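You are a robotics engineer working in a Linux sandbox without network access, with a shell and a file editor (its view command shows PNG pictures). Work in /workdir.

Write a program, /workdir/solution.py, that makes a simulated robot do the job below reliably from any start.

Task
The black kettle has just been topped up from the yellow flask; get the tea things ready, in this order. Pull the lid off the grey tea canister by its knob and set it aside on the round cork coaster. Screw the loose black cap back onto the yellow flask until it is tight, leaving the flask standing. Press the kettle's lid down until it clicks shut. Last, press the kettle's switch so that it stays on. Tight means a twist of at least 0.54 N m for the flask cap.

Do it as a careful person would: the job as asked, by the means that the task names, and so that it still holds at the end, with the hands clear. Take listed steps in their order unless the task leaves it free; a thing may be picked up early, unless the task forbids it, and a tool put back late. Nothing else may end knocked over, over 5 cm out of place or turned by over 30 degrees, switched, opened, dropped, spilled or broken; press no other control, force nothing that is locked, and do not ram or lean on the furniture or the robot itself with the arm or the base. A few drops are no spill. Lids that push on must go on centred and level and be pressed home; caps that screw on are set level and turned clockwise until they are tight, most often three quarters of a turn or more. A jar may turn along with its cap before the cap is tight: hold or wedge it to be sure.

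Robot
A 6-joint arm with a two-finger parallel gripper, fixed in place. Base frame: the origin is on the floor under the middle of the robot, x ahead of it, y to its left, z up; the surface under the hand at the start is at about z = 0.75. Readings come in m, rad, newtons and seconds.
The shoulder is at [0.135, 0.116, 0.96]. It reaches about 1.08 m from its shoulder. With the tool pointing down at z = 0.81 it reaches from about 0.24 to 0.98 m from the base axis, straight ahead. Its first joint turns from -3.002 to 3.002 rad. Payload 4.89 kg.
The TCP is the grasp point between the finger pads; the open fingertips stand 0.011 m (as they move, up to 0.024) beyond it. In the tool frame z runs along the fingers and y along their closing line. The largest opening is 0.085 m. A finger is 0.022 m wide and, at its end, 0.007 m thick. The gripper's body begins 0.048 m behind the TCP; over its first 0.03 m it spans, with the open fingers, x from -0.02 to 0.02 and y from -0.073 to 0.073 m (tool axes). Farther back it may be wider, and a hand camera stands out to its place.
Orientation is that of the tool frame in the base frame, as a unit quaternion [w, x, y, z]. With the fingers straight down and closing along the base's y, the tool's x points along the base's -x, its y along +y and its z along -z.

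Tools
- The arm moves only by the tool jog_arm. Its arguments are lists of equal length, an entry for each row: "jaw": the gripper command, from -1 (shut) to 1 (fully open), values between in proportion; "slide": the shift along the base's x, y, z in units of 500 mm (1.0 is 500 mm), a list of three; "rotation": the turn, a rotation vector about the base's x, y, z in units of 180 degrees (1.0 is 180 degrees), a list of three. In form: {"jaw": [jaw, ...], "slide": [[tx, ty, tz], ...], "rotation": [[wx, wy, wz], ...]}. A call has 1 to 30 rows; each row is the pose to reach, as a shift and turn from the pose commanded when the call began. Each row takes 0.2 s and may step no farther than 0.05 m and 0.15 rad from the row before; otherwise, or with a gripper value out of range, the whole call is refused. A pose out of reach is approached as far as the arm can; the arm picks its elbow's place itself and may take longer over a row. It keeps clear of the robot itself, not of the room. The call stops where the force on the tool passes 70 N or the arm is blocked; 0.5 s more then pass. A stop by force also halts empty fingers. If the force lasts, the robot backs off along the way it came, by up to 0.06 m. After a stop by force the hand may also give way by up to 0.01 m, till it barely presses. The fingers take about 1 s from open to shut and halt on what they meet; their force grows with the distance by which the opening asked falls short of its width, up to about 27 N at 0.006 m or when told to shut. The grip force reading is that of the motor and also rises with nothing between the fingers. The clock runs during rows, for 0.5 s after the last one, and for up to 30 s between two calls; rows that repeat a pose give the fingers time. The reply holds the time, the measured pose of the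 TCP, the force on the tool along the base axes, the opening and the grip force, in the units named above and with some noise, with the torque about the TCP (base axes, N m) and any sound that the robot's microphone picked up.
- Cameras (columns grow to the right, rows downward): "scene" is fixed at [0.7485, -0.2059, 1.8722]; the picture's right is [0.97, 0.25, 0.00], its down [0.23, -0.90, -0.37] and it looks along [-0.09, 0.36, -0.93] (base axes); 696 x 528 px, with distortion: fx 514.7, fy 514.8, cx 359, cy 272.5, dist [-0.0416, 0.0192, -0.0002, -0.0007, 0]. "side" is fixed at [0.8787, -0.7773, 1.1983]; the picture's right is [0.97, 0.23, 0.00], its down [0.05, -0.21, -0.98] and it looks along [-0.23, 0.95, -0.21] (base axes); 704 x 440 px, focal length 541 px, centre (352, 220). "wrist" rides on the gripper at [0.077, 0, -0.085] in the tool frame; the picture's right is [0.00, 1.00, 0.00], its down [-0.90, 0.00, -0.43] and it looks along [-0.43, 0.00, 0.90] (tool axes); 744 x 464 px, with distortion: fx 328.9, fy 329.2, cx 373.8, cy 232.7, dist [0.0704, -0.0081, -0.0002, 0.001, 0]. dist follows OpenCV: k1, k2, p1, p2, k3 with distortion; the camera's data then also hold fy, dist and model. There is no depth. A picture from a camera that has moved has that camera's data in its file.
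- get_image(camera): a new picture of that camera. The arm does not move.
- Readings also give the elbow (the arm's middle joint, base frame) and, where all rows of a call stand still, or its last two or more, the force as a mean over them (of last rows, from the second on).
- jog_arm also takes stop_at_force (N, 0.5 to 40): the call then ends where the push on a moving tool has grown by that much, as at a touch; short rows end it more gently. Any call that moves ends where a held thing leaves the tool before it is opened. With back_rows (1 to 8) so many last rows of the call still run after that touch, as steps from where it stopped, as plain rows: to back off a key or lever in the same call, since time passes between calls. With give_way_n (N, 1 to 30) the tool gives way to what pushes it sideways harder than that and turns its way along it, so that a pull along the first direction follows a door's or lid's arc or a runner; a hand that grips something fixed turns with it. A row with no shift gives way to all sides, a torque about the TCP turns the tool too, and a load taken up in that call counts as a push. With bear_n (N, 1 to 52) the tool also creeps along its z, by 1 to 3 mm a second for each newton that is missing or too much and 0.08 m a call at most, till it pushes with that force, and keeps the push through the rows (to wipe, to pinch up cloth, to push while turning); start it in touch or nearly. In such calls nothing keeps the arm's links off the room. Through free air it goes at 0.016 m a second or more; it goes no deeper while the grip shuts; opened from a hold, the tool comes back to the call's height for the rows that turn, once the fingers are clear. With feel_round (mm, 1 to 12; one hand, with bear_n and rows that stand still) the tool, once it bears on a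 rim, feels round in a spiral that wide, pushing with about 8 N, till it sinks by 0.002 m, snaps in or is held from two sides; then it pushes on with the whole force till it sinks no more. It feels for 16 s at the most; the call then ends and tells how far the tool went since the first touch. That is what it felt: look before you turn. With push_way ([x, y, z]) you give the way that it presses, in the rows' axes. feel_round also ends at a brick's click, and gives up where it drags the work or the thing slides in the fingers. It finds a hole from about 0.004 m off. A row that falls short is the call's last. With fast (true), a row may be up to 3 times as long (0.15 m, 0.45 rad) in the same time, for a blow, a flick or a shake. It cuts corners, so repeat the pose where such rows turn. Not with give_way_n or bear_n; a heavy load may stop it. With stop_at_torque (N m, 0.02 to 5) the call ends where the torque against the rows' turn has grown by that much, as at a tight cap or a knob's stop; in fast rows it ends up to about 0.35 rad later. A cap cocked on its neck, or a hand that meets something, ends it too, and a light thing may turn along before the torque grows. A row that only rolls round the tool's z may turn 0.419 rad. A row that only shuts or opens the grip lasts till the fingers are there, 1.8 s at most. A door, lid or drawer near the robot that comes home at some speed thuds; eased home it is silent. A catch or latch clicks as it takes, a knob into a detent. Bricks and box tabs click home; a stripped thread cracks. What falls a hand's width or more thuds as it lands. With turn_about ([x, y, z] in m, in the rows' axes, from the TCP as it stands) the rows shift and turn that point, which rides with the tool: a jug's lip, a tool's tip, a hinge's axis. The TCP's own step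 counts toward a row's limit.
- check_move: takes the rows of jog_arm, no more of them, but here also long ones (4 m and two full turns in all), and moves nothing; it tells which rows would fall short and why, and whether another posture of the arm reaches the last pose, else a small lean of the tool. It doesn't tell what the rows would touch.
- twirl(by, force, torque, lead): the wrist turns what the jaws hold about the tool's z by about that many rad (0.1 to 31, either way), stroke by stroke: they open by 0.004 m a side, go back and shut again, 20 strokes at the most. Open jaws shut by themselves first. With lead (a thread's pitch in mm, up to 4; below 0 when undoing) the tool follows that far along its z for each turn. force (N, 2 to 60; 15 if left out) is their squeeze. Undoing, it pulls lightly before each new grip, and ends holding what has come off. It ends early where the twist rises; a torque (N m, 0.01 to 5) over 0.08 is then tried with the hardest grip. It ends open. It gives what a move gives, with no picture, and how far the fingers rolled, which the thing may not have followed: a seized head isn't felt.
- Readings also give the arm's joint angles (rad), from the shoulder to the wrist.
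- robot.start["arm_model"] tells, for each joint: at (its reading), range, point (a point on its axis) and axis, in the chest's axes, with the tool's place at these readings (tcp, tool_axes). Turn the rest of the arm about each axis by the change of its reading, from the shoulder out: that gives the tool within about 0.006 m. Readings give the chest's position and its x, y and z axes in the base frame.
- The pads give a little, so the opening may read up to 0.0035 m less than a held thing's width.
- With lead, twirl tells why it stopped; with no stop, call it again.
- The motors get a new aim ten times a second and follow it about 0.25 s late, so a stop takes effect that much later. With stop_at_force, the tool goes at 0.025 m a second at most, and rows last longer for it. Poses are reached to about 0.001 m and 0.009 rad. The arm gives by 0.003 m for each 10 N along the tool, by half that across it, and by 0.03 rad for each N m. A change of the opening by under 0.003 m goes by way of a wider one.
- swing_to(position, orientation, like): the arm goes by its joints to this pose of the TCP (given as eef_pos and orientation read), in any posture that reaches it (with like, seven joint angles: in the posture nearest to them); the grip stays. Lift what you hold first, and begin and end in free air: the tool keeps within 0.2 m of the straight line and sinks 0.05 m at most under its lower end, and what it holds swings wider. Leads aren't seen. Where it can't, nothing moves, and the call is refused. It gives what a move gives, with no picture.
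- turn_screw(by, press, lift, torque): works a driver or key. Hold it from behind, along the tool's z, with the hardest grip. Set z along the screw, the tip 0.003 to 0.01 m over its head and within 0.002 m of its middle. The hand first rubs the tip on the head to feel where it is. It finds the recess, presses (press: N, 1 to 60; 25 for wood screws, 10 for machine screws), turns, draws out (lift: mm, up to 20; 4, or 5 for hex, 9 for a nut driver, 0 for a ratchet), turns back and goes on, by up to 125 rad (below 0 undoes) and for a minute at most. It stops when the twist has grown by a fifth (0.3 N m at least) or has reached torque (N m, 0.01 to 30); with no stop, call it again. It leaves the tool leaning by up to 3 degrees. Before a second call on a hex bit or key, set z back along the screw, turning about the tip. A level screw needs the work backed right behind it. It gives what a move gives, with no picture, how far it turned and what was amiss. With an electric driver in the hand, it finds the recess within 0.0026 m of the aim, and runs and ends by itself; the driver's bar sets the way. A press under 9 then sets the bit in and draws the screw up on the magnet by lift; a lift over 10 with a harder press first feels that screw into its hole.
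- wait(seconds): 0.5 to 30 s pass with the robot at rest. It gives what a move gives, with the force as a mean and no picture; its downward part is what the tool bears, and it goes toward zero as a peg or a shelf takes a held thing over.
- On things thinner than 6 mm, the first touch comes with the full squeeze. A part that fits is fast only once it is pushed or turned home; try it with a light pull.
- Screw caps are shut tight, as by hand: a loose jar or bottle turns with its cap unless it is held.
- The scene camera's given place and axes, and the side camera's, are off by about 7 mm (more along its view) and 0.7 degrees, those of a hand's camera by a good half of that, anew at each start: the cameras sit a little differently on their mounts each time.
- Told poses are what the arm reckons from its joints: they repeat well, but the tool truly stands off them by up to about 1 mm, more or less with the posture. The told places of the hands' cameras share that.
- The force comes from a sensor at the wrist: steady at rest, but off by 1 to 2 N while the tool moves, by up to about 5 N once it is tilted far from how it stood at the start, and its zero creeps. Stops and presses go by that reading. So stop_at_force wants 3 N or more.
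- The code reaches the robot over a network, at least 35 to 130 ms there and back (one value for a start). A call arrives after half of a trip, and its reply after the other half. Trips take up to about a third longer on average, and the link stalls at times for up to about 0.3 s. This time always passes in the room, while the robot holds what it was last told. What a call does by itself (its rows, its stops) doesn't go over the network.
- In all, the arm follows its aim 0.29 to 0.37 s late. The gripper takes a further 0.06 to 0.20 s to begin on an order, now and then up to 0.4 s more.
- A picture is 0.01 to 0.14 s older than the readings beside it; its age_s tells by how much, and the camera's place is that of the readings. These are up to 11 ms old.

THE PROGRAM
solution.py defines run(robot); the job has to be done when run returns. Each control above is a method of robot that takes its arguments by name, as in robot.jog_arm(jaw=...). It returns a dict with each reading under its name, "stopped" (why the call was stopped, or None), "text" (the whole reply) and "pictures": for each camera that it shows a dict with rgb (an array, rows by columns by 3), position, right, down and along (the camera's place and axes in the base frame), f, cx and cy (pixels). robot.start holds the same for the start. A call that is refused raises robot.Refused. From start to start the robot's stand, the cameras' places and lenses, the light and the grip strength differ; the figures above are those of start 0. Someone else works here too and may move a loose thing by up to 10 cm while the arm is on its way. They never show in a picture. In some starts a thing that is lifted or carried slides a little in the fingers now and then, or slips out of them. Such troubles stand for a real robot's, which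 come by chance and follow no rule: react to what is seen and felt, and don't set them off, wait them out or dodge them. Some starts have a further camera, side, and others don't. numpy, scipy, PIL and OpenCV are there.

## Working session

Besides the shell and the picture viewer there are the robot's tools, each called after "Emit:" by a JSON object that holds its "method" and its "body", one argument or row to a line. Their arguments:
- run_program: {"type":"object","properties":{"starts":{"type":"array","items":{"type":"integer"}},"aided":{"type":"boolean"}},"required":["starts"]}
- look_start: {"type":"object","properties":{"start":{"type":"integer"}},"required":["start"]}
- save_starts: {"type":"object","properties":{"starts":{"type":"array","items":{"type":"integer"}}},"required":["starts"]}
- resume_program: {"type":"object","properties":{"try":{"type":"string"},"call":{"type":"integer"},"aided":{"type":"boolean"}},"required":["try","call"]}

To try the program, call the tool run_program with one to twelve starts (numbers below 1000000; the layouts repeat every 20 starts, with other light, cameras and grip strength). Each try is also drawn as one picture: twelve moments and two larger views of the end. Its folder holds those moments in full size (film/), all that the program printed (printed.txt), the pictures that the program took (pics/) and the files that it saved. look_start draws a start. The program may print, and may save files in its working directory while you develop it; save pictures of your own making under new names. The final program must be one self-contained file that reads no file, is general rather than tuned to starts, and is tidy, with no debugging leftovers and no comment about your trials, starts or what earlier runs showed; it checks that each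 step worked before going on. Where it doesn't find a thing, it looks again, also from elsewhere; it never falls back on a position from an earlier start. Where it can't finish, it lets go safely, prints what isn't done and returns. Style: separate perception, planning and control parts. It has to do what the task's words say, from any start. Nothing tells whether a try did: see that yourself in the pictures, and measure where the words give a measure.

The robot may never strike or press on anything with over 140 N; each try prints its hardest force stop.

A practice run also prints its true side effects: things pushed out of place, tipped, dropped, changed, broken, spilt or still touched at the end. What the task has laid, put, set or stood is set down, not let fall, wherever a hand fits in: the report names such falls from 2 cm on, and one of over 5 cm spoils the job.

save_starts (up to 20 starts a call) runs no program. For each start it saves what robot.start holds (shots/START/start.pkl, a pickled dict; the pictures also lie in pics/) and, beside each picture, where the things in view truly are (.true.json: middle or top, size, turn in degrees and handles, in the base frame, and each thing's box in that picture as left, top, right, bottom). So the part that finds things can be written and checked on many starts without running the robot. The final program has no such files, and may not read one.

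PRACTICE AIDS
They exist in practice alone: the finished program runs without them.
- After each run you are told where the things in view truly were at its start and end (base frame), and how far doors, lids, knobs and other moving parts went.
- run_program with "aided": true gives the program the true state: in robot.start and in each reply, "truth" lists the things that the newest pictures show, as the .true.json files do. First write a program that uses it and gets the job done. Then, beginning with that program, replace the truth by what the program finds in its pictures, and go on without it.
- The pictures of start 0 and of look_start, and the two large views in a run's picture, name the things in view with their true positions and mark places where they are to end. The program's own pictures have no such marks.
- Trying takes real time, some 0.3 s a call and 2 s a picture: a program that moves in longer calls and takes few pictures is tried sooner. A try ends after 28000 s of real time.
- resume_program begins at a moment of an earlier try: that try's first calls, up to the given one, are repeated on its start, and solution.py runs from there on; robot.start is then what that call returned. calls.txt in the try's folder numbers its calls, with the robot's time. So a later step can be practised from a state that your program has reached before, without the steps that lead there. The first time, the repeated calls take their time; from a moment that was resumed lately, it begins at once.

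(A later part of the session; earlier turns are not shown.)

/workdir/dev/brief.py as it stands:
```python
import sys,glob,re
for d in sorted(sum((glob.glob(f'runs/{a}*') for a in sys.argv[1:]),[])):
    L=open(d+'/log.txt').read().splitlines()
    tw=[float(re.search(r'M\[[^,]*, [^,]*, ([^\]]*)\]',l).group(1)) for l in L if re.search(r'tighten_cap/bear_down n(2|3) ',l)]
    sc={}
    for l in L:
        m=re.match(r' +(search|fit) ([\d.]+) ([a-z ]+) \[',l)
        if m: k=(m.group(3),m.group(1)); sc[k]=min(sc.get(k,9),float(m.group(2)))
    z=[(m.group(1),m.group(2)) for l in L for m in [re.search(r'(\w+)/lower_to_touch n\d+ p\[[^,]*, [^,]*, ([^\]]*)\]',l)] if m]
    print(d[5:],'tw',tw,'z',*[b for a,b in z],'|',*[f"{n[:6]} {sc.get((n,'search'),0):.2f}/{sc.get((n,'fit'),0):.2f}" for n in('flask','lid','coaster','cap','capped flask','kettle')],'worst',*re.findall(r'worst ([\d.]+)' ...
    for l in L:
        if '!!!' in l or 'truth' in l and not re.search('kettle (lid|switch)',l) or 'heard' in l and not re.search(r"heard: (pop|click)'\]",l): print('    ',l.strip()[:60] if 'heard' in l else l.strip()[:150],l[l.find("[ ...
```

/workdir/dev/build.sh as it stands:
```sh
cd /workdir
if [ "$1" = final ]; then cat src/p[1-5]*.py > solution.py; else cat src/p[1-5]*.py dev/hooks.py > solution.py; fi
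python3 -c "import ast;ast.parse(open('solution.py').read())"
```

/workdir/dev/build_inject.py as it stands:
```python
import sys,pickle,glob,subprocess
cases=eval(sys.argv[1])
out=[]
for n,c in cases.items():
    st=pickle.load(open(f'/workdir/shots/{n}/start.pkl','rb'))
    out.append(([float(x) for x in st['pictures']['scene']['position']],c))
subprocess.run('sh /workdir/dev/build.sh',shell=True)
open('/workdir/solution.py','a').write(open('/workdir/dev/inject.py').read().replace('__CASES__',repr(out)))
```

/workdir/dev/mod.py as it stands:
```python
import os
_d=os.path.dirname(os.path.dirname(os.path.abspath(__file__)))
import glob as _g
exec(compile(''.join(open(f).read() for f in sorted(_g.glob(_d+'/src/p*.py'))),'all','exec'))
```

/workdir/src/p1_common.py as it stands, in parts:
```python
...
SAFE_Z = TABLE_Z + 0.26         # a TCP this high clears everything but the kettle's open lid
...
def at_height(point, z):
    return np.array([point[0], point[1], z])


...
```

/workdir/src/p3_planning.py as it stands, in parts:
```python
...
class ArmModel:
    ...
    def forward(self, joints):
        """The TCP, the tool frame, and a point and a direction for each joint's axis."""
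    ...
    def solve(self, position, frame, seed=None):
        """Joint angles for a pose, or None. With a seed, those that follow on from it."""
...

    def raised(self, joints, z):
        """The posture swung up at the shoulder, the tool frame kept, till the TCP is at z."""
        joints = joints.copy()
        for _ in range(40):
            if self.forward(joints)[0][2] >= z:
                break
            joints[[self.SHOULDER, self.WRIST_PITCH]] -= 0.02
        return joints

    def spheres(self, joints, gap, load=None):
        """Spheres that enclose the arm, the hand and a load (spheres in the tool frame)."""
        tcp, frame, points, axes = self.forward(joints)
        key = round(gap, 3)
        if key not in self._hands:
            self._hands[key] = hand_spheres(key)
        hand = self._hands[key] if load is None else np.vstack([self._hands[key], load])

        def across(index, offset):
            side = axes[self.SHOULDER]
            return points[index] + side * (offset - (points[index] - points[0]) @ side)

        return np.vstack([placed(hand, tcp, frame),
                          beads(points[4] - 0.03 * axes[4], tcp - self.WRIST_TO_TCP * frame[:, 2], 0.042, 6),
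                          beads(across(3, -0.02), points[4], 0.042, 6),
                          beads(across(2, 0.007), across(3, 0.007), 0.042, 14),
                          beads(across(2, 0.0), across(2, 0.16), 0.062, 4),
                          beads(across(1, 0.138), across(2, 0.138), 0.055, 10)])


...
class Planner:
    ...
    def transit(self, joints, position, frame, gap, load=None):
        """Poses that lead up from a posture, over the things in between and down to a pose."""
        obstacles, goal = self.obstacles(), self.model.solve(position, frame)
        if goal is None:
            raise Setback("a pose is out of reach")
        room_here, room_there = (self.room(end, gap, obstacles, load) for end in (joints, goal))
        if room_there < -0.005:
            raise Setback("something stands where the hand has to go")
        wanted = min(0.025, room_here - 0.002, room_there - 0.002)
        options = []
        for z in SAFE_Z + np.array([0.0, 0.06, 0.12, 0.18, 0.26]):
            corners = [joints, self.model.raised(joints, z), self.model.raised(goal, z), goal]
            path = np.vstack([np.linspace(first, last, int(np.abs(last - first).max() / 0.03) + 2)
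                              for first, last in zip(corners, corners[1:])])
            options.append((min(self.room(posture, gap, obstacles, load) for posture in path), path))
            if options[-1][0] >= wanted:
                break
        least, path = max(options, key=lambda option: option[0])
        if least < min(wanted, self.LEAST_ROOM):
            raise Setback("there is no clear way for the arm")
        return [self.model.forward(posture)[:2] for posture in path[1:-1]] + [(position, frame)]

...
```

```bash
cd /workdir; python3 - <<'EOF'
p='src/p3_planning.py'; s=open(p).read()
a=s.index('    def raised('); b=s.index('    def spheres(')
s=s[:a]+'''    def rising(self, joints, z, straight):
        """Postures that take the TCP up to z, the tool frame kept.

        If straight, it goes straight up as far as it can; the rest is a swing at the shoulder.
        """
        postures = [joints]
        tcp, frame, _, _ = self.forward(joints)
        for height in np.arange(tcp[2] + 0.02, z, 0.02) if straight else ():
            higher = self.solve(at_height(tcp, height), frame, postures[-1])
            if higher is None:
                break
            postures.append(higher)
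        swung = postures[-1].copy()
        for _ in range(40):
            if self.forward(swung)[0][2] >= z:
                break
            swung[[self.SHOULDER, self.WRIST_PITCH]] -= 0.02
        return postures + [swung]

'''+s[b:]
s=s.replace('''        for z in SAFE_Z + np.array([0.0, 0.06, 0.12, 0.18, 0.26]):
            corners = [joints, self.model.raised(joints, z), self.model.raised(goal, z), goal]
''','''        for z, straight in product(SAFE_Z + np.array([0.0, 0.06, 0.12, 0.18, 0.26]), (False, True)):
            corners = self.model.rising(joints, z, straight) + self.model.rising(goal, z, straight)[::-1]
''')
open(p,'w').write(s)
EOF
export OMP_NUM_THREADS=1; (timeout 500 python3 dev/plan_test.py 1 90 > /tmp/a1 & timeout 500 python3 dev/plan_test.py 2 90 > /tmp/a2; wait); cat /tmp/a1 /tmp/a2 | sed 's/np.str_//g'
python3 dev/build_inject.py "{5:('slip','cap','up>0.15'),6:('moved','lid',(0.03,0.08),'take',1),7:('moved','cap',(0.06,-0.02),'take',2),8:('moved','coaster',(-0.02,0.08),'take',1),9:('moved','flask',(-0.03,0.015),'cap_in_hand',1),10:('roll',100),11:('roll',-40),12:('moved','flask',(-0.07,0.06),'seat_cap',1)}"
```

```text
[0, 0] coaster [ 6. -1.] lid_move: the hand has no room to take the lid to the coaster 11
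[-0.05, 0] cap [-6.  3.] cap_frame: the hand has no room to take the cap 1
[((('canister'), False), 21), ((('cap'), False), 23), ((('cap'), True), 1), ((('coaster'), False), 26), ((('coaster'), True), 1), ((('flask'), False), 18)]
[-0.05, 0] canister [-8. -5.] cap_frame: the hand has no room to take the cap 1
[0, 0] coaster [2. 6.] lid_move: the hand has no room to take the lid to the coaster 10
[0, 0] canister [ 2. -6.] lid_move: the hand has no room to take the lid to the coaster 3
[((('canister'), False), 22), ((('canister'), True), 2), ((('cap'), False), 23), ((('coaster'), False), 15), ((('coaster'), True), 1), ((('flask'), False), 27)]
```

Emit:
{"method": "run_program", "body": {
  "starts": [5,6,7,8,9,10,11,12],
  "aided": true
}}

```text
start 5: the program ran to its end; ended at 251 s after 109 calls; force stops 0; side effects: none; picture: runs/022_start5/film.png
truly, at the start (base frame, m): canister middle [0.85, -0.08, 0.817], turned -90.0 degrees; yellow flask middle [0.55, -0.08, 0.856], turned -90.0 degrees; kettle lid middle [0.535, 0.33, 1.022], turned to 82.0 degrees (shut 0.0, open 82.0); kettle switch middle [0.538, 0.233, 0.788], turned to 0.0 degrees (shut 0.0, open 14.0); lid middle [0.85, -0.08, 0.893], turned -90.0 degrees; flask cap middle [0.67, -0.16, 0.761], turned -90.0 degrees
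truly, at the end (base frame, m): canister middle [0.85, -0.08, 0.817], turned -90.0 degrees; yellow flask middle [0.55, -0.08, 0.856], turned -88.0 degrees; kettle lid middle [0.486, 0.33, 0.965], turned to -0.0 degrees (shut 0.0, open 82.0); kettle switch middle [0.537, 0.234, 0.779], turned to 14.0 degrees (shut 0.0, open 14.0); flask cap middle [0.55, -0.08, 0.954], turned 50.0 degrees; kettle middle [0.514, 0.33, 0.864], turned 0.0 degrees; mug middle [0.43, 0.09, 0.797], turned -70.0 degrees; kettle base plug middle [0.68, 0.488, 0.9], turned 0.0 degrees; teaspoon middle [0.55, 0.17, 0.757], turned 2.0 degrees; kettle base middle [0.482, 0.33, 0.761], turned 0.0 degrees
truly, parts that move: kettle lid turns from 0 (shut) to 82 (open) degrees: 82 at the start, -0 to 82 on the way, -0 at the end; kettle switch turns from 0 (shut) to 14 (open) degrees: 0 at the start, 0 to 14 on the way, 14 at the end; surface cleaner bottle trigger turns from 0 (shut) to 20 (open) degrees: -0 at the start, -0 to -0 on the way, -0 at the end
case ('slip', 'cap', 'up>0.15')
setback 44 the arm stopped in row 3: the held thing left the tool
The tea things are ready.
calls 109 sim 250.9 real 171

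start 6: the program ran to its end; ended at 235 s after 106 calls; force stops 0; side effects: none; picture: runs/022_start6/film.png
truly, at the start (base frame, m): canister middle [0.85, -0.13, 0.817], turned -90.0 degrees; yellow flask middle [0.55, -0.13, 0.856], turned -90.0 degrees; kettle lid middle [0.535, 0.281, 1.022], turned to 82.0 degrees (shut 0.0, open 82.0); kettle switch middle [0.537, 0.183, 0.788], turned to 0.0 degrees (shut 0.0, open 14.0); kettle middle [0.513, 0.28, 0.864], turned 0.0 degrees; mug middle [0.43, 0.04, 0.797], turned -70.0 degrees; teaspoon middle [0.55, 0.12, 0.757], turned 2.0 degrees
truly, at the end (base frame, m): canister middle [0.85, -0.13, 0.817], turned -90.0 degrees; yellow flask middle [0.55, -0.13, 0.856], turned -90.0 degrees; kettle lid middle [0.486, 0.281, 0.965], turned to -0.0 degrees (shut 0.0, open 82.0); kettle switch middle [0.537, 0.184, 0.779], turned to 14.0 degrees (shut 0.0, open 14.0); flask cap middle [0.55, -0.13, 0.954], turned 7.0 degrees; kettle middle [0.514, 0.28, 0.864], turned 0.0 degrees; mug middle [0.43, 0.04, 0.797], turned -70.0 degrees; kettle base plug middle [0.68, 0.438, 0.9], turned 0.0 degrees; teaspoon middle [0.55, 0.12, 0.757], turned 2.0 degrees; kettle base middle [0.482, 0.28, 0.761], turned 0.0 degrees
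truly, parts that move: kettle lid turns from 0 (shut) to 82 (open) degrees: 82 at the start, -0 to 82 on the way, -0 at the end; kettle switch turns from 0 (shut) to 14 (open) degrees: 0 at the start, 0 to 14 on the way, 14 at the end; middle desk drawer slides from 0 (shut) to 290 (open) mm: 0 at the start, 0 to 0 on the way, 0 at the end; surface cleaner bottle trigger turns from 0 (shut) to 20 (open) degrees: -0 at the start, -0 to -0 on the way, -0 at the end
case ('moved', 'lid', (0.03, 0.08), 'take', 1)
setback 19 the fingers missed the lid
The tea things are ready.
calls 106 sim 235.2 real 153

start 7: the program ran to its end; ended at 245 s after 110 calls; force stops 0; side effects: none; picture: runs/022_start7/film.png
truly, at the start (base frame, m): canister middle [0.9, -0.08, 0.817], turned -90.0 degrees; yellow flask middle [0.6, -0.08, 0.856], turned -90.0 degrees; kettle lid middle [0.585, 0.33, 1.022], turned to 82.0 degrees (shut 0.0, open 82.0); kettle switch middle [0.588, 0.233, 0.788], turned to 0.0 degrees (shut 0.0, open 14.0)
truly, at the end (base frame, m): canister middle [0.9, -0.08, 0.817], turned -90.0 degrees; yellow flask middle [0.599, -0.08, 0.856], turned -89.0 degrees; kettle lid middle [0.536, 0.33, 0.965], turned to -0.0 degrees (shut 0.0, open 82.0); kettle switch middle [0.587, 0.234, 0.779], turned to 14.0 degrees (shut 0.0, open 14.0); flask cap middle [0.599, -0.08, 0.954], turned 10.0 degrees; kettle middle [0.564, 0.33, 0.864], turned 0.0 degrees; mug middle [0.48, 0.09, 0.797], turned -70.0 degrees; kettle base plug middle [0.73, 0.488, 0.9], turned 0.0 degrees; teaspoon middle [0.6, 0.17, 0.757], turned 2.0 degrees; kettle base middle [0.532, 0.33, 0.761], turned 0.0 degrees
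truly, parts that move: kettle lid turns from 0 (shut) to 82 (open) degrees: 82 at the start, -0 to 82 on the way, -0 at the end; kettle switch turns from 0 (shut) to 14 (open) degrees: 0 at the start, 0 to 14 on the way, 14 at the end; left desk drawer slides from 0 (shut) to 290 (open) mm: 0 at the start, 0 to 0 on the way, 0 at the end
case ('moved', 'cap', (0.06, -0.02), 'take', 2)
setback 37 the fingers missed the cap
The tea things are ready.
calls 110 sim 245.2 real 172

start 8: the program ran to its end; ended at 119 s after 53 calls; force stops 0; side effects: none; picture: runs/022_start8/film.png
truly, at the start (base frame, m): canister middle [0.95, -0.08, 0.817], turned -90.0 degrees; yellow flask middle [0.65, -0.08, 0.856], turned -90.0 degrees; kettle lid middle [0.635, 0.33, 1.022], turned to 82.0 degrees (shut 0.0, open 82.0); kettle switch middle [0.638, 0.233, 0.788], turned to 0.0 degrees (shut 0.0, open 14.0); kettle middle [0.614, 0.33, 0.864], turned 0.0 degrees
truly, at the end (base frame, m): canister middle [0.95, -0.08, 0.817], turned -90.0 degrees; yellow flask middle [0.65, -0.08, 0.856], turned -90.0 degrees; kettle lid middle [0.635, 0.33, 1.022], turned to 82.0 degrees (shut 0.0, open 82.0); kettle switch middle [0.638, 0.233, 0.788], turned to 0.0 degrees (shut 0.0, open 14.0); lid middle [1.073, -0.011, 0.775], turned -90.0 degrees; coaster middle [1.1, -0.101, 0.753], turned -90.0 degrees; cleaning cloth middle [0.948, 0.137, 0.755], its own corners [[0.854, 0.028, 0.753], [1.061, 0.045, 0.753], [0.97, 0.171, 0.759], [0.834, 0.233, 0.755]], 87% lying open; flask cap middle [0.77, -0.16, 0.761], turned -90.0 degrees; mid-desk ashtray lid middle [1.25, 0.1, 0.783], turned -15.0 degrees; mid-desk ashtray middle [1.25, 0.1, 0.767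], turned -90.0 degrees; cigarette butt middle [1.258, 0.107, 0.758], turned 82.0 degrees; cigarette butt middle [1.272, 0.099, 0.758], turned -85.0 degrees; sponge middle [1.15, 0.24, 0.766]; middle desk drawer middle [1.265, -0.071, 0.638], slid to 0.0 (shut 0.0, open 0.29)
truly, parts that move: kettle lid turns from 0 (shut) to 82 (open) degrees: 82 at the start, 82 to 82 on the way, 82 at the end; kettle switch turns from 0 (shut) to 14 (open) degrees: 0 at the start, 0 to 0 on the way, 0 at the end; surface cleaner bottle trigger turns from 0 (shut) to 20 (open) degrees: -0 at the start, -0 to -0 on the way, -0 at the end; middle desk drawer slides from 0 (shut) to 290 (open) mm: 0 at the start, 0 to 0 on the way, 0 at the end
case ('moved', 'coaster', (-0.02, 0.08), 'take', 1)
setback 30 the lid lies beside the coaster
setback 35 the hand has no room to take the lid to the coaster
setback 41 the hand has no room to take the lid to the coaster
setback 46 the hand has no room to take the lid to the coaster
setback 51 the hand has no room to take the lid to the coaster
Stopped: the hand has no room to take the lid to the coaster. Not done: setting the canister's lid on the coaster; screwing the cap onto the flask; tightening the cap; shutting the kettle's lid; switching the kettle on.
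calls 53 sim 118.6 real 111

start 9: the program ran to its end; ended at 205 s after 98 calls; force stops 0; side effects: none; picture: runs/022_start9/film.png
truly, at the start (base frame, m): canister middle [0.85, -0.08, 0.817], turned -90.0 degrees; yellow flask middle [0.55, -0.08, 0.856], turned -90.0 degrees; kettle lid middle [0.535, 0.33, 1.022], turned to 82.0 degrees (shut 0.0, open 82.0); kettle switch middle [0.538, 0.233, 0.788], turned to 0.0 degrees (shut 0.0, open 14.0); lid middle [0.85, -0.08, 0.893], turned -90.0 degrees
truly, at the end (base frame, m): canister middle [0.85, -0.08, 0.817], turned -90.0 degrees; yellow flask middle [0.548, -0.08, 0.856], turned -91.0 degrees; kettle lid middle [0.486, 0.33, 0.965], turned to -0.0 degrees (shut 0.0, open 82.0); kettle switch middle [0.537, 0.234, 0.779], turned to 14.0 degrees (shut 0.0, open 14.0); flask cap middle [0.548, -0.08, 0.954], turned 7.0 degrees; kettle middle [0.514, 0.33, 0.864], turned 0.0 degrees; mug middle [0.43, 0.09, 0.797], turned -70.0 degrees; kettle base plug middle [0.68, 0.488, 0.9], turned 0.0 degrees; teaspoon middle [0.55, 0.17, 0.757], turned 2.0 degrees; kettle base middle [0.482, 0.33, 0.761], turned 0.0 degrees
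truly, parts that move: kettle lid turns from 0 (shut) to 82 (open) degrees: 82 at the start, -0 to 82 on the way, -0 at the end; kettle switch turns from 0 (shut) to 14 (open) degrees: 0 at the start, 0 to 14 on the way, 14 at the end
case ('moved', 'flask', (-0.03, 0.015), 'cap_in_hand', 1)
The tea things are ready.
calls 98 sim 204.8 real 148

start 10: the program ran to its end; ended at 207 s after 92 calls; force stops 0; side effects: none; picture: runs/022_start10/film.png
truly, at the start (base frame, m): canister middle [0.85, -0.13, 0.817], turned -90.0 degrees; yellow flask middle [0.55, -0.13, 0.856], turned -90.0 degrees; kettle lid middle [0.535, 0.28, 1.022], turned to 82.0 degrees (shut 0.0, open 82.0); kettle switch middle [0.538, 0.183, 0.788], turned to 0.0 degrees (shut 0.0, open 14.0); mug middle [0.43, 0.04, 0.797], turned -70.0 degrees
truly, at the end (base frame, m): canister middle [0.85, -0.13, 0.817], turned -90.0 degrees; yellow flask middle [0.551, -0.129, 0.856], turned -90.0 degrees; kettle lid middle [0.486, 0.28, 0.965], turned to -0.0 degrees (shut 0.0, open 82.0); kettle switch middle [0.537, 0.184, 0.779], turned to 14.0 degrees (shut 0.0, open 14.0); flask cap middle [0.551, -0.129, 0.954], turned 106.0 degrees; kettle middle [0.514, 0.28, 0.864], turned 0.0 degrees; mug middle [0.43, 0.04, 0.797], turned -70.0 degrees; kettle base plug middle [0.68, 0.438, 0.9], turned 0.0 degrees; teaspoon middle [0.55, 0.12, 0.757], turned 2.0 degrees; kettle base middle [0.482, 0.28, 0.761], turned 0.0 degrees
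truly, parts that move: kettle lid turns from 0 (shut) to 82 (open) degrees: 82 at the start, -0 to 82 on the way, -0 at the end; kettle switch turns from 0 (shut) to 14 (open) degrees: 0 at the start, 0 to 14 on the way, 14 at the end; surface cleaner bottle trigger turns from 0 (shut) to 20 (open) degrees: -0 at the start, -0 to -0 on the way, -0 at the end
case ('roll', 100)
The tea things are ready.
calls 92 sim 207.1 real 139

start 11: the program ran to its end; ended at 201 s after 95 calls; force stops 0; side effects: none; picture: runs/022_start11/film.png
truly, at the start (base frame, m): canister middle [0.9, -0.08, 0.817], turned -90.0 degrees; yellow flask middle [0.6, -0.08, 0.856], turned -90.0 degrees; kettle lid middle [0.585, 0.33, 1.022], turned to 82.0 degrees (shut 0.0, open 82.0); kettle switch middle [0.588, 0.233, 0.788], turned to 0.0 degrees (shut 0.0, open 14.0); kettle middle [0.564, 0.33, 0.864], turned 0.0 degrees
truly, at the end (base frame, m): canister middle [0.9, -0.08, 0.817], turned -90.0 degrees; yellow flask middle [0.598, -0.083, 0.856], turned -105.0 degrees; kettle lid middle [0.536, 0.33, 0.965], turned to -0.0 degrees (shut 0.0, open 82.0); kettle switch middle [0.587, 0.234, 0.779], turned to 14.0 degrees (shut 0.0, open 14.0); flask cap middle [0.598, -0.083, 0.954], turned -46.0 degrees; kettle middle [0.564, 0.33, 0.864], turned 0.0 degrees; mug middle [0.48, 0.09, 0.797], turned -70.0 degrees; kettle base plug middle [0.73, 0.488, 0.9], turned 0.0 degrees; teaspoon middle [0.6, 0.17, 0.757], turned 2.0 degrees; kettle base middle [0.532, 0.33, 0.761], turned 0.0 degrees
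truly, parts that move: kettle lid turns from 0 (shut) to 82 (open) degrees: 82 at the start, -0 to 82 on the way, -0 at the end; kettle switch turns from 0 (shut) to 14 (open) degrees: 0 at the start, 0 to 14 on the way, 14 at the end; left desk drawer slides from 0 (shut) to 290 (open) mm: 0 at the start, 0 to 0 on the way, 0 at the end; middle desk drawer slides from 0 (shut) to 290 (open) mm: 0 at the start, 0 to 0 on the way, 0 at the end; surface cleaner bottle trigger turns from 0 (shut) to 20 (open) degrees: -0 at the start, -0 to -0 on the way, -0 at the end
case ('roll', -40)
The tea things are ready.
calls 95 sim 200.7 real 143

start 12: the program ran to its end; ended at 204 s after 93 calls; force stops 0; side effects: none; picture: runs/022_start12/film.png
truly, at the start (base frame, m): canister middle [0.85, -0.08, 0.817], turned -90.0 degrees; yellow flask middle [0.55, -0.08, 0.856], turned -90.0 degrees; kettle lid middle [0.535, 0.33, 1.022], turned to 82.0 degrees (shut 0.0, open 82.0); kettle switch middle [0.538, 0.233, 0.788], turned to 0.0 degrees (shut 0.0, open 14.0)
truly, at the end (base frame, m): canister middle [0.85, -0.08, 0.817], turned -90.0 degrees; yellow flask middle [0.55, -0.08, 0.856], turned -91.0 degrees; kettle lid middle [0.486, 0.33, 0.965], turned to -0.0 degrees (shut 0.0, open 82.0); kettle switch middle [0.537, 0.234, 0.779], turned to 14.0 degrees (shut 0.0, open 14.0); flask cap middle [0.55, -0.08, 0.954], turned 7.0 degrees; kettle middle [0.514, 0.33, 0.864], turned 0.0 degrees; mug middle [0.43, 0.09, 0.797], turned -70.0 degrees; kettle base plug middle [0.68, 0.488, 0.9], turned 0.0 degrees; teaspoon middle [0.55, 0.17, 0.757], turned 2.0 degrees; kettle base middle [0.482, 0.33, 0.761], turned 0.0 degrees
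truly, parts that move: kettle lid turns from 0 (shut) to 82 (open) degrees: 82 at the start, -0 to 82 on the way, -0 at the end; kettle switch turns from 0 (shut) to 14 (open) degrees: 0 at the start, 0 to 14 on the way, 14 at the end; left desk drawer slides from 0 (shut) to 290 (open) mm: 0 at the start, 0 to 0 on the way, 0 at the end; middle desk drawer slides from 0 (shut) to 290 (open) mm: 0 at the start, 0 to 0 on the way, 0 at the end; surface cleaner bottle trigger turns from 0 (shut) to 20 (open) degrees: -0 at the start, -0 to -0 on the way, -0 at the end
case ('moved', 'flask', (-0.07, 0.06), 'seat_cap', 1)
The tea things are ready.
calls 93 sim 204.0 real 145
```

```bash
cd /workdir; python3 dev/brief.py 022 | grep -v truth | cut -c1-170; grep -A1 -E "bear_down|seat_cap" runs/022_start11/log.txt | grep -v '^--' | sed -E 's/stopped in row//; s/^ *[0-9]+ t[0-9]+ [a-z_]+\///; s/in hand flask cap//' | cut -c1-125 | paste - - | cut -c1-230 | head -30
```

```text
022_start10 tw [0.05, 0.02, 0.5, 0.66, 0.77] z 0.811 0.9717 0.9884 0.9936 0.8016 | flask 0.72/0.98 lid 0.74/0.98 coaste 0.00/0.99 cap 0.76/0.82 capped 0.73/0.99 kettle 0.
022_start11 tw [0.16, 0.14, 0.5, 0.67, 0.78, 0.78, 0.76, 0.74, 0.73] z 0.8113 0.971 0.9887 0.9948 0.8023 | flask 0.68/0.92 lid 0.73/0.99 coaste 0.00/0.89 cap 0.77/0.78 ca
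022_start12 tw [-0.04, -0.04, 0.47, 0.6, 0.71] z 0.8109 0.9707 0.9889 0.9946 0.8027 | flask 0.00/1.00 lid 0.76/1.00 coaste 0.00/1.00 cap 0.84/0.79 capped 0.77/1.00 kettle
     !!!!! MOVED NOW 
022_start5 tw [] z | flask 0.45/0.97 lid 0.72/0.99 coaste 0.00/1.00 cap 0.55/0.85 capped 0.79/1.00 kettle 0.43/0.49 worst 0.32
     43 t96 travel/reach/jog_arm n1 p[0.6227, -0.1391, 0.9564] F[ ['heard: thud']
     !!!!! ('the arm stopped in row 3: the held thing left the tool',) 
022_start6 tw [0.04, 0.04, 0.52, 0.66, 0.78] z 0.8114 0.971 0.9891 0.9939 0.8018 | flask 0.75/0.97 lid 0.73/0.90 coaste 0.00/0.87 cap 0.81/0.89 capped 0.73/0.97 kettle 0.
     !!!!! MOVED NOW 
     !!!!! ('the fingers missed the lid',) 
022_start7 tw [0.01, 0.0, 0.43, 0.59, 0.66] z 0.811 0.971 0.9889 0.9947 0.8033 | flask 0.03/1.00 lid 0.67/0.98 coaste 0.00/1.00 cap 0.86/0.90 capped 0.80/1.00 kettle 0.39
     !!!!! MOVED NOW 
     !!!!! ('the fingers missed the cap',) 
022_start8 tw [] z 0.8065 | flask 0.74/0.92 lid 0.76/1.00 coaste 0.91/0.97 cap 0.94/0.00 capped 0.00/0.00 kettle 0.57/0.00 worst 0.15
     !!!!! MOVED NOW 
     !!!!! ('the lid lies beside the coaster',) 
     !!!!! ('the hand has no room to take the lid to the coaster',) 
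     !!!!! ('the hand has no room to take the lid to the coaster',) 
     !!!!! ('the hand has no room to take the lid to the coaster',) 
     !!!!! ('the hand has no room to take the lid to the coaster',) 
022_start9 tw [0.03, 0.03, 0.51, 0.65, 0.76] z 0.8104 0.9874 0.9713 0.9886 0.9935 0.8025 | flask 0.78/0.91 lid 0.70/1.00 coaste 0.00/1.00 cap 0.82/0.85 capped 0.77/1.00 k
     !!!!! MOVED NOW 
seat_cap/reach n4 p[0.5991, -0.0795, 1.0105] F[-0.6, 0.3, -0.7] M[-0.06, -0.07, 0.02] g0.0561  	       [ 0.3  0.4 13.5] tilt 0 yaw -132.0 flask [0.6, -0.08, 0.856] -90.0 rel 318.0
settle/reach n2 p[0.6001, -0.0791, 1.002] F[-0.2, -0.1, -0.3] M[0.01, -0.03, 0.01] g0.0561  	       [-0. -0. 14.] tilt 0 yaw -132.0 flask [0.6, -0.08, 0.856] -90.0 rel 318.0
settle/reach n2 p[0.5995, -0.0799, 1.002] F[-0.1, 0.3, -0.5] M[-0.07, -0.02, 0.01] g0.0561  	       [ 0.4 -0.3 13. ] tilt 0 yaw -132.0 flask [0.6, -0.08, 0.856] -90.0 rel 318.0
seat_cap/lower_to_touch n20 p[0.6, -0.0803, 0.971] F[0.1, -0.7, 0.2] M[-0.02, 0.07, 0.01] g0.0561  19: the force on the tool 	       [ 0.5  0.5 14. ] tilt 0 yaw -132.0 flask [0.6, -0.081, 0.856] -90.0 rel 318.0
turn_till_snug/bear_down n4 p[0.6004, -0.0808, 0.9709] F[-4.0, -1.1, 18.8] M[0.04, 0.21, 0.05] g0.0561  	       [-0.2  0.4 13.9] tilt 0 yaw -132.0 flask [0.6, -0.081, 0.856] -90.0 rel 318.0
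turn_till_snug/bear_down n6 p[0.6002, -0.0811, 0.9704] F[-0.5, -0.2, 17.9] M[0.07, 0.2, 0.07] g0.0561  	       [-0.2  0.2 13.4] tilt 0 yaw -166.0 flask [0.6, -0.081, 0.856] -90.0 rel 284.0
turn_till_snug/bear_down n6 p[0.6003, -0.0812, 0.97] F[-2.5, 1.3, 18.0] M[0.01, 0.2, 0.05] g0.0561  	       [-0.1  0.3 14. ] tilt 0 yaw 159.0 flask [0.6, -0.081, 0.856] -90.0 rel 249.0
turn_till_snug/bear_down n6 p[0.5999, -0.0809, 0.9697] F[1.2, 1.7, 19.7] M[0.08, 0.24, 0.07] g0.0561  	       [-0.  -0.2 13.7] tilt 0 yaw 125.0 flask [0.6, -0.081, 0.856] -90.0 rel 215.0
turn_till_snug/bear_down n6 p[0.5999, -0.0807, 0.9693] F[-0.7, -0.2, 20.7] M[0.06, 0.16, 0.06] g0.0561  	       [-0.1 -0.3 13.3] tilt 0 yaw 91.0 flask [0.6, -0.081, 0.856] -90.0 rel 181.0
turn_till_snug/bear_down n6 p[0.5997, -0.0809, 0.9688] F[1.7, -1.1, 19.8] M[-0.08, -0.02, 0.06] g0.0561  	       [-0.3  0.1 13.8] tilt 0 yaw 56.0 flask [0.6, -0.081, 0.856] -90.0 rel 146.0
turn_till_snug/bear_down n6 p[0.5997, -0.0809, 0.9684] F[2.3, -1.3, 19.7] M[-0.03, 0.05, 0.06] g0.0561  	       [-0.2  0.2 13.4] tilt 0 yaw 22.0 flask [0.6, -0.081, 0.856] -90.0 rel 112.0
turn_till_snug/bear_down n6 p[0.5998, -0.0806, 0.968] F[0.2, -0.5, 17.9] M[0.1, 0.19, 0.05] g0.0561  	       [-0.3  0.3 14. ] tilt 0 yaw -13.0 flask [0.6, -0.081, 0.856] -90.0 rel 77.0
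turn_till_snug/bear_down n6 p[0.5997, -0.0804, 0.9679] F[-0.9, 0.0, 1.3] M[0.0, -0.05, -0.04] g0.0561  3: the torque grew by 	       [-0.4  0.5 13.9] tilt 0 yaw -19.0 flask [0.6, -0.081, 0.856] -87.0 rel 68.0
tighten_cap/bear_down n10 p[0.5988, -0.0814, 0.9876] F[-8.0, 2.6, 52.1] M[0.21, 0.28, 0.19] g0.034  	       [-0.9  0.4 33.6] tilt 0 yaw -19.0 flask [0.6, -0.081, 0.856] -87.0 rel 68.0
tighten_cap/bear_down n3 p[0.5984, -0.0811, 0.9876] F[-2.7, 1.6, 49.0] M[0.14, 0.23, 0.16] g0.0337  	       [-1.2  0.2 33.6] tilt 0 yaw -19.0 flask [0.6, -0.081, 0.856] -87.0 rel 68.0
tighten_cap/bear_down n3 p[0.5984, -0.081, 0.9875] F[-2.8, 1.4, 52.9] M[0.13, 0.22, 0.14] g0.034  	       [-1.1  0.2 33.5] tilt 0 yaw -19.0 flask [0.6, -0.081, 0.856] -87.0 rel 68.0
tighten_cap/bear_down n2 p[0.5983, -0.0809, 0.9876] F[-2.4, 0.8, 50.8] M[0.11, 0.32, 0.5] g0.0337  	       [-1.2  0.1 33.6] tilt 0 yaw -22.0 flask [0.6, -0.081, 0.856] -87.0 rel 65.0
tighten_cap/bear_down n2 p[0.5981, -0.0807, 0.9875] F[0.1, -0.4, 49.9] M[0.05, 0.23, 0.67] g0.0337  	       [-1.4 -0.  33.5] tilt 0 yaw -25.0 flask [0.6, -0.081, 0.856] -88.0 rel 63.0
tighten_cap/bear_down n2 p[0.5982, -0.0808, 0.9873] F[-0.5, 0.2, 52.6] M[0.12, 0.24, 0.78] g0.034  	       [-1.3  0.2 33.3] tilt 0 yaw -29.0 flask [0.6, -0.081, 0.856] -88.0 rel 59.0
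tighten_cap/bear_down n2 p[0.5979, -0.0808, 0.9874] F[-0.4, 0.0, 51.8] M[-0.03, 0.26, 0.78] g0.034  	       [-1.9 -0.3 33.4] tilt 0 yaw -33.0 flask [0.6, -0.082, 0.856] -92.0 rel 59.0
tighten_cap/bear_down n2 p[0.5977, -0.0811, 0.9874] F[-0.4, -0.6, 51.9] M[0.07, 0.26, 0.76] g0.034  	       [-1.  -0.2 33.4] tilt 0 yaw -37.0 flask [0.599, -0.082, 0.856] -96.0 rel 59.0
tighten_cap/bear_down n2 p[0.5976, -0.0815, 0.9874] F[-0.4, -0.2, 51.7] M[0.02, 0.25, 0.74] g0.034  	       [-1.5 -0.5 33.4] tilt 0 yaw -41.0 flask [0.599, -0.083, 0.856] -100.0 rel 59.0
tighten_cap/bear_down n2 p[0.5973, -0.0815, 0.9874] F[-1.3, -1.4, 52.3] M[0.01, 0.31, 0.73] g0.034  	       [-1.8 -0.3 33.4] tilt 0 yaw -44.0 flask [0.599, -0.083, 0.856] -103.0 rel 59.0
```

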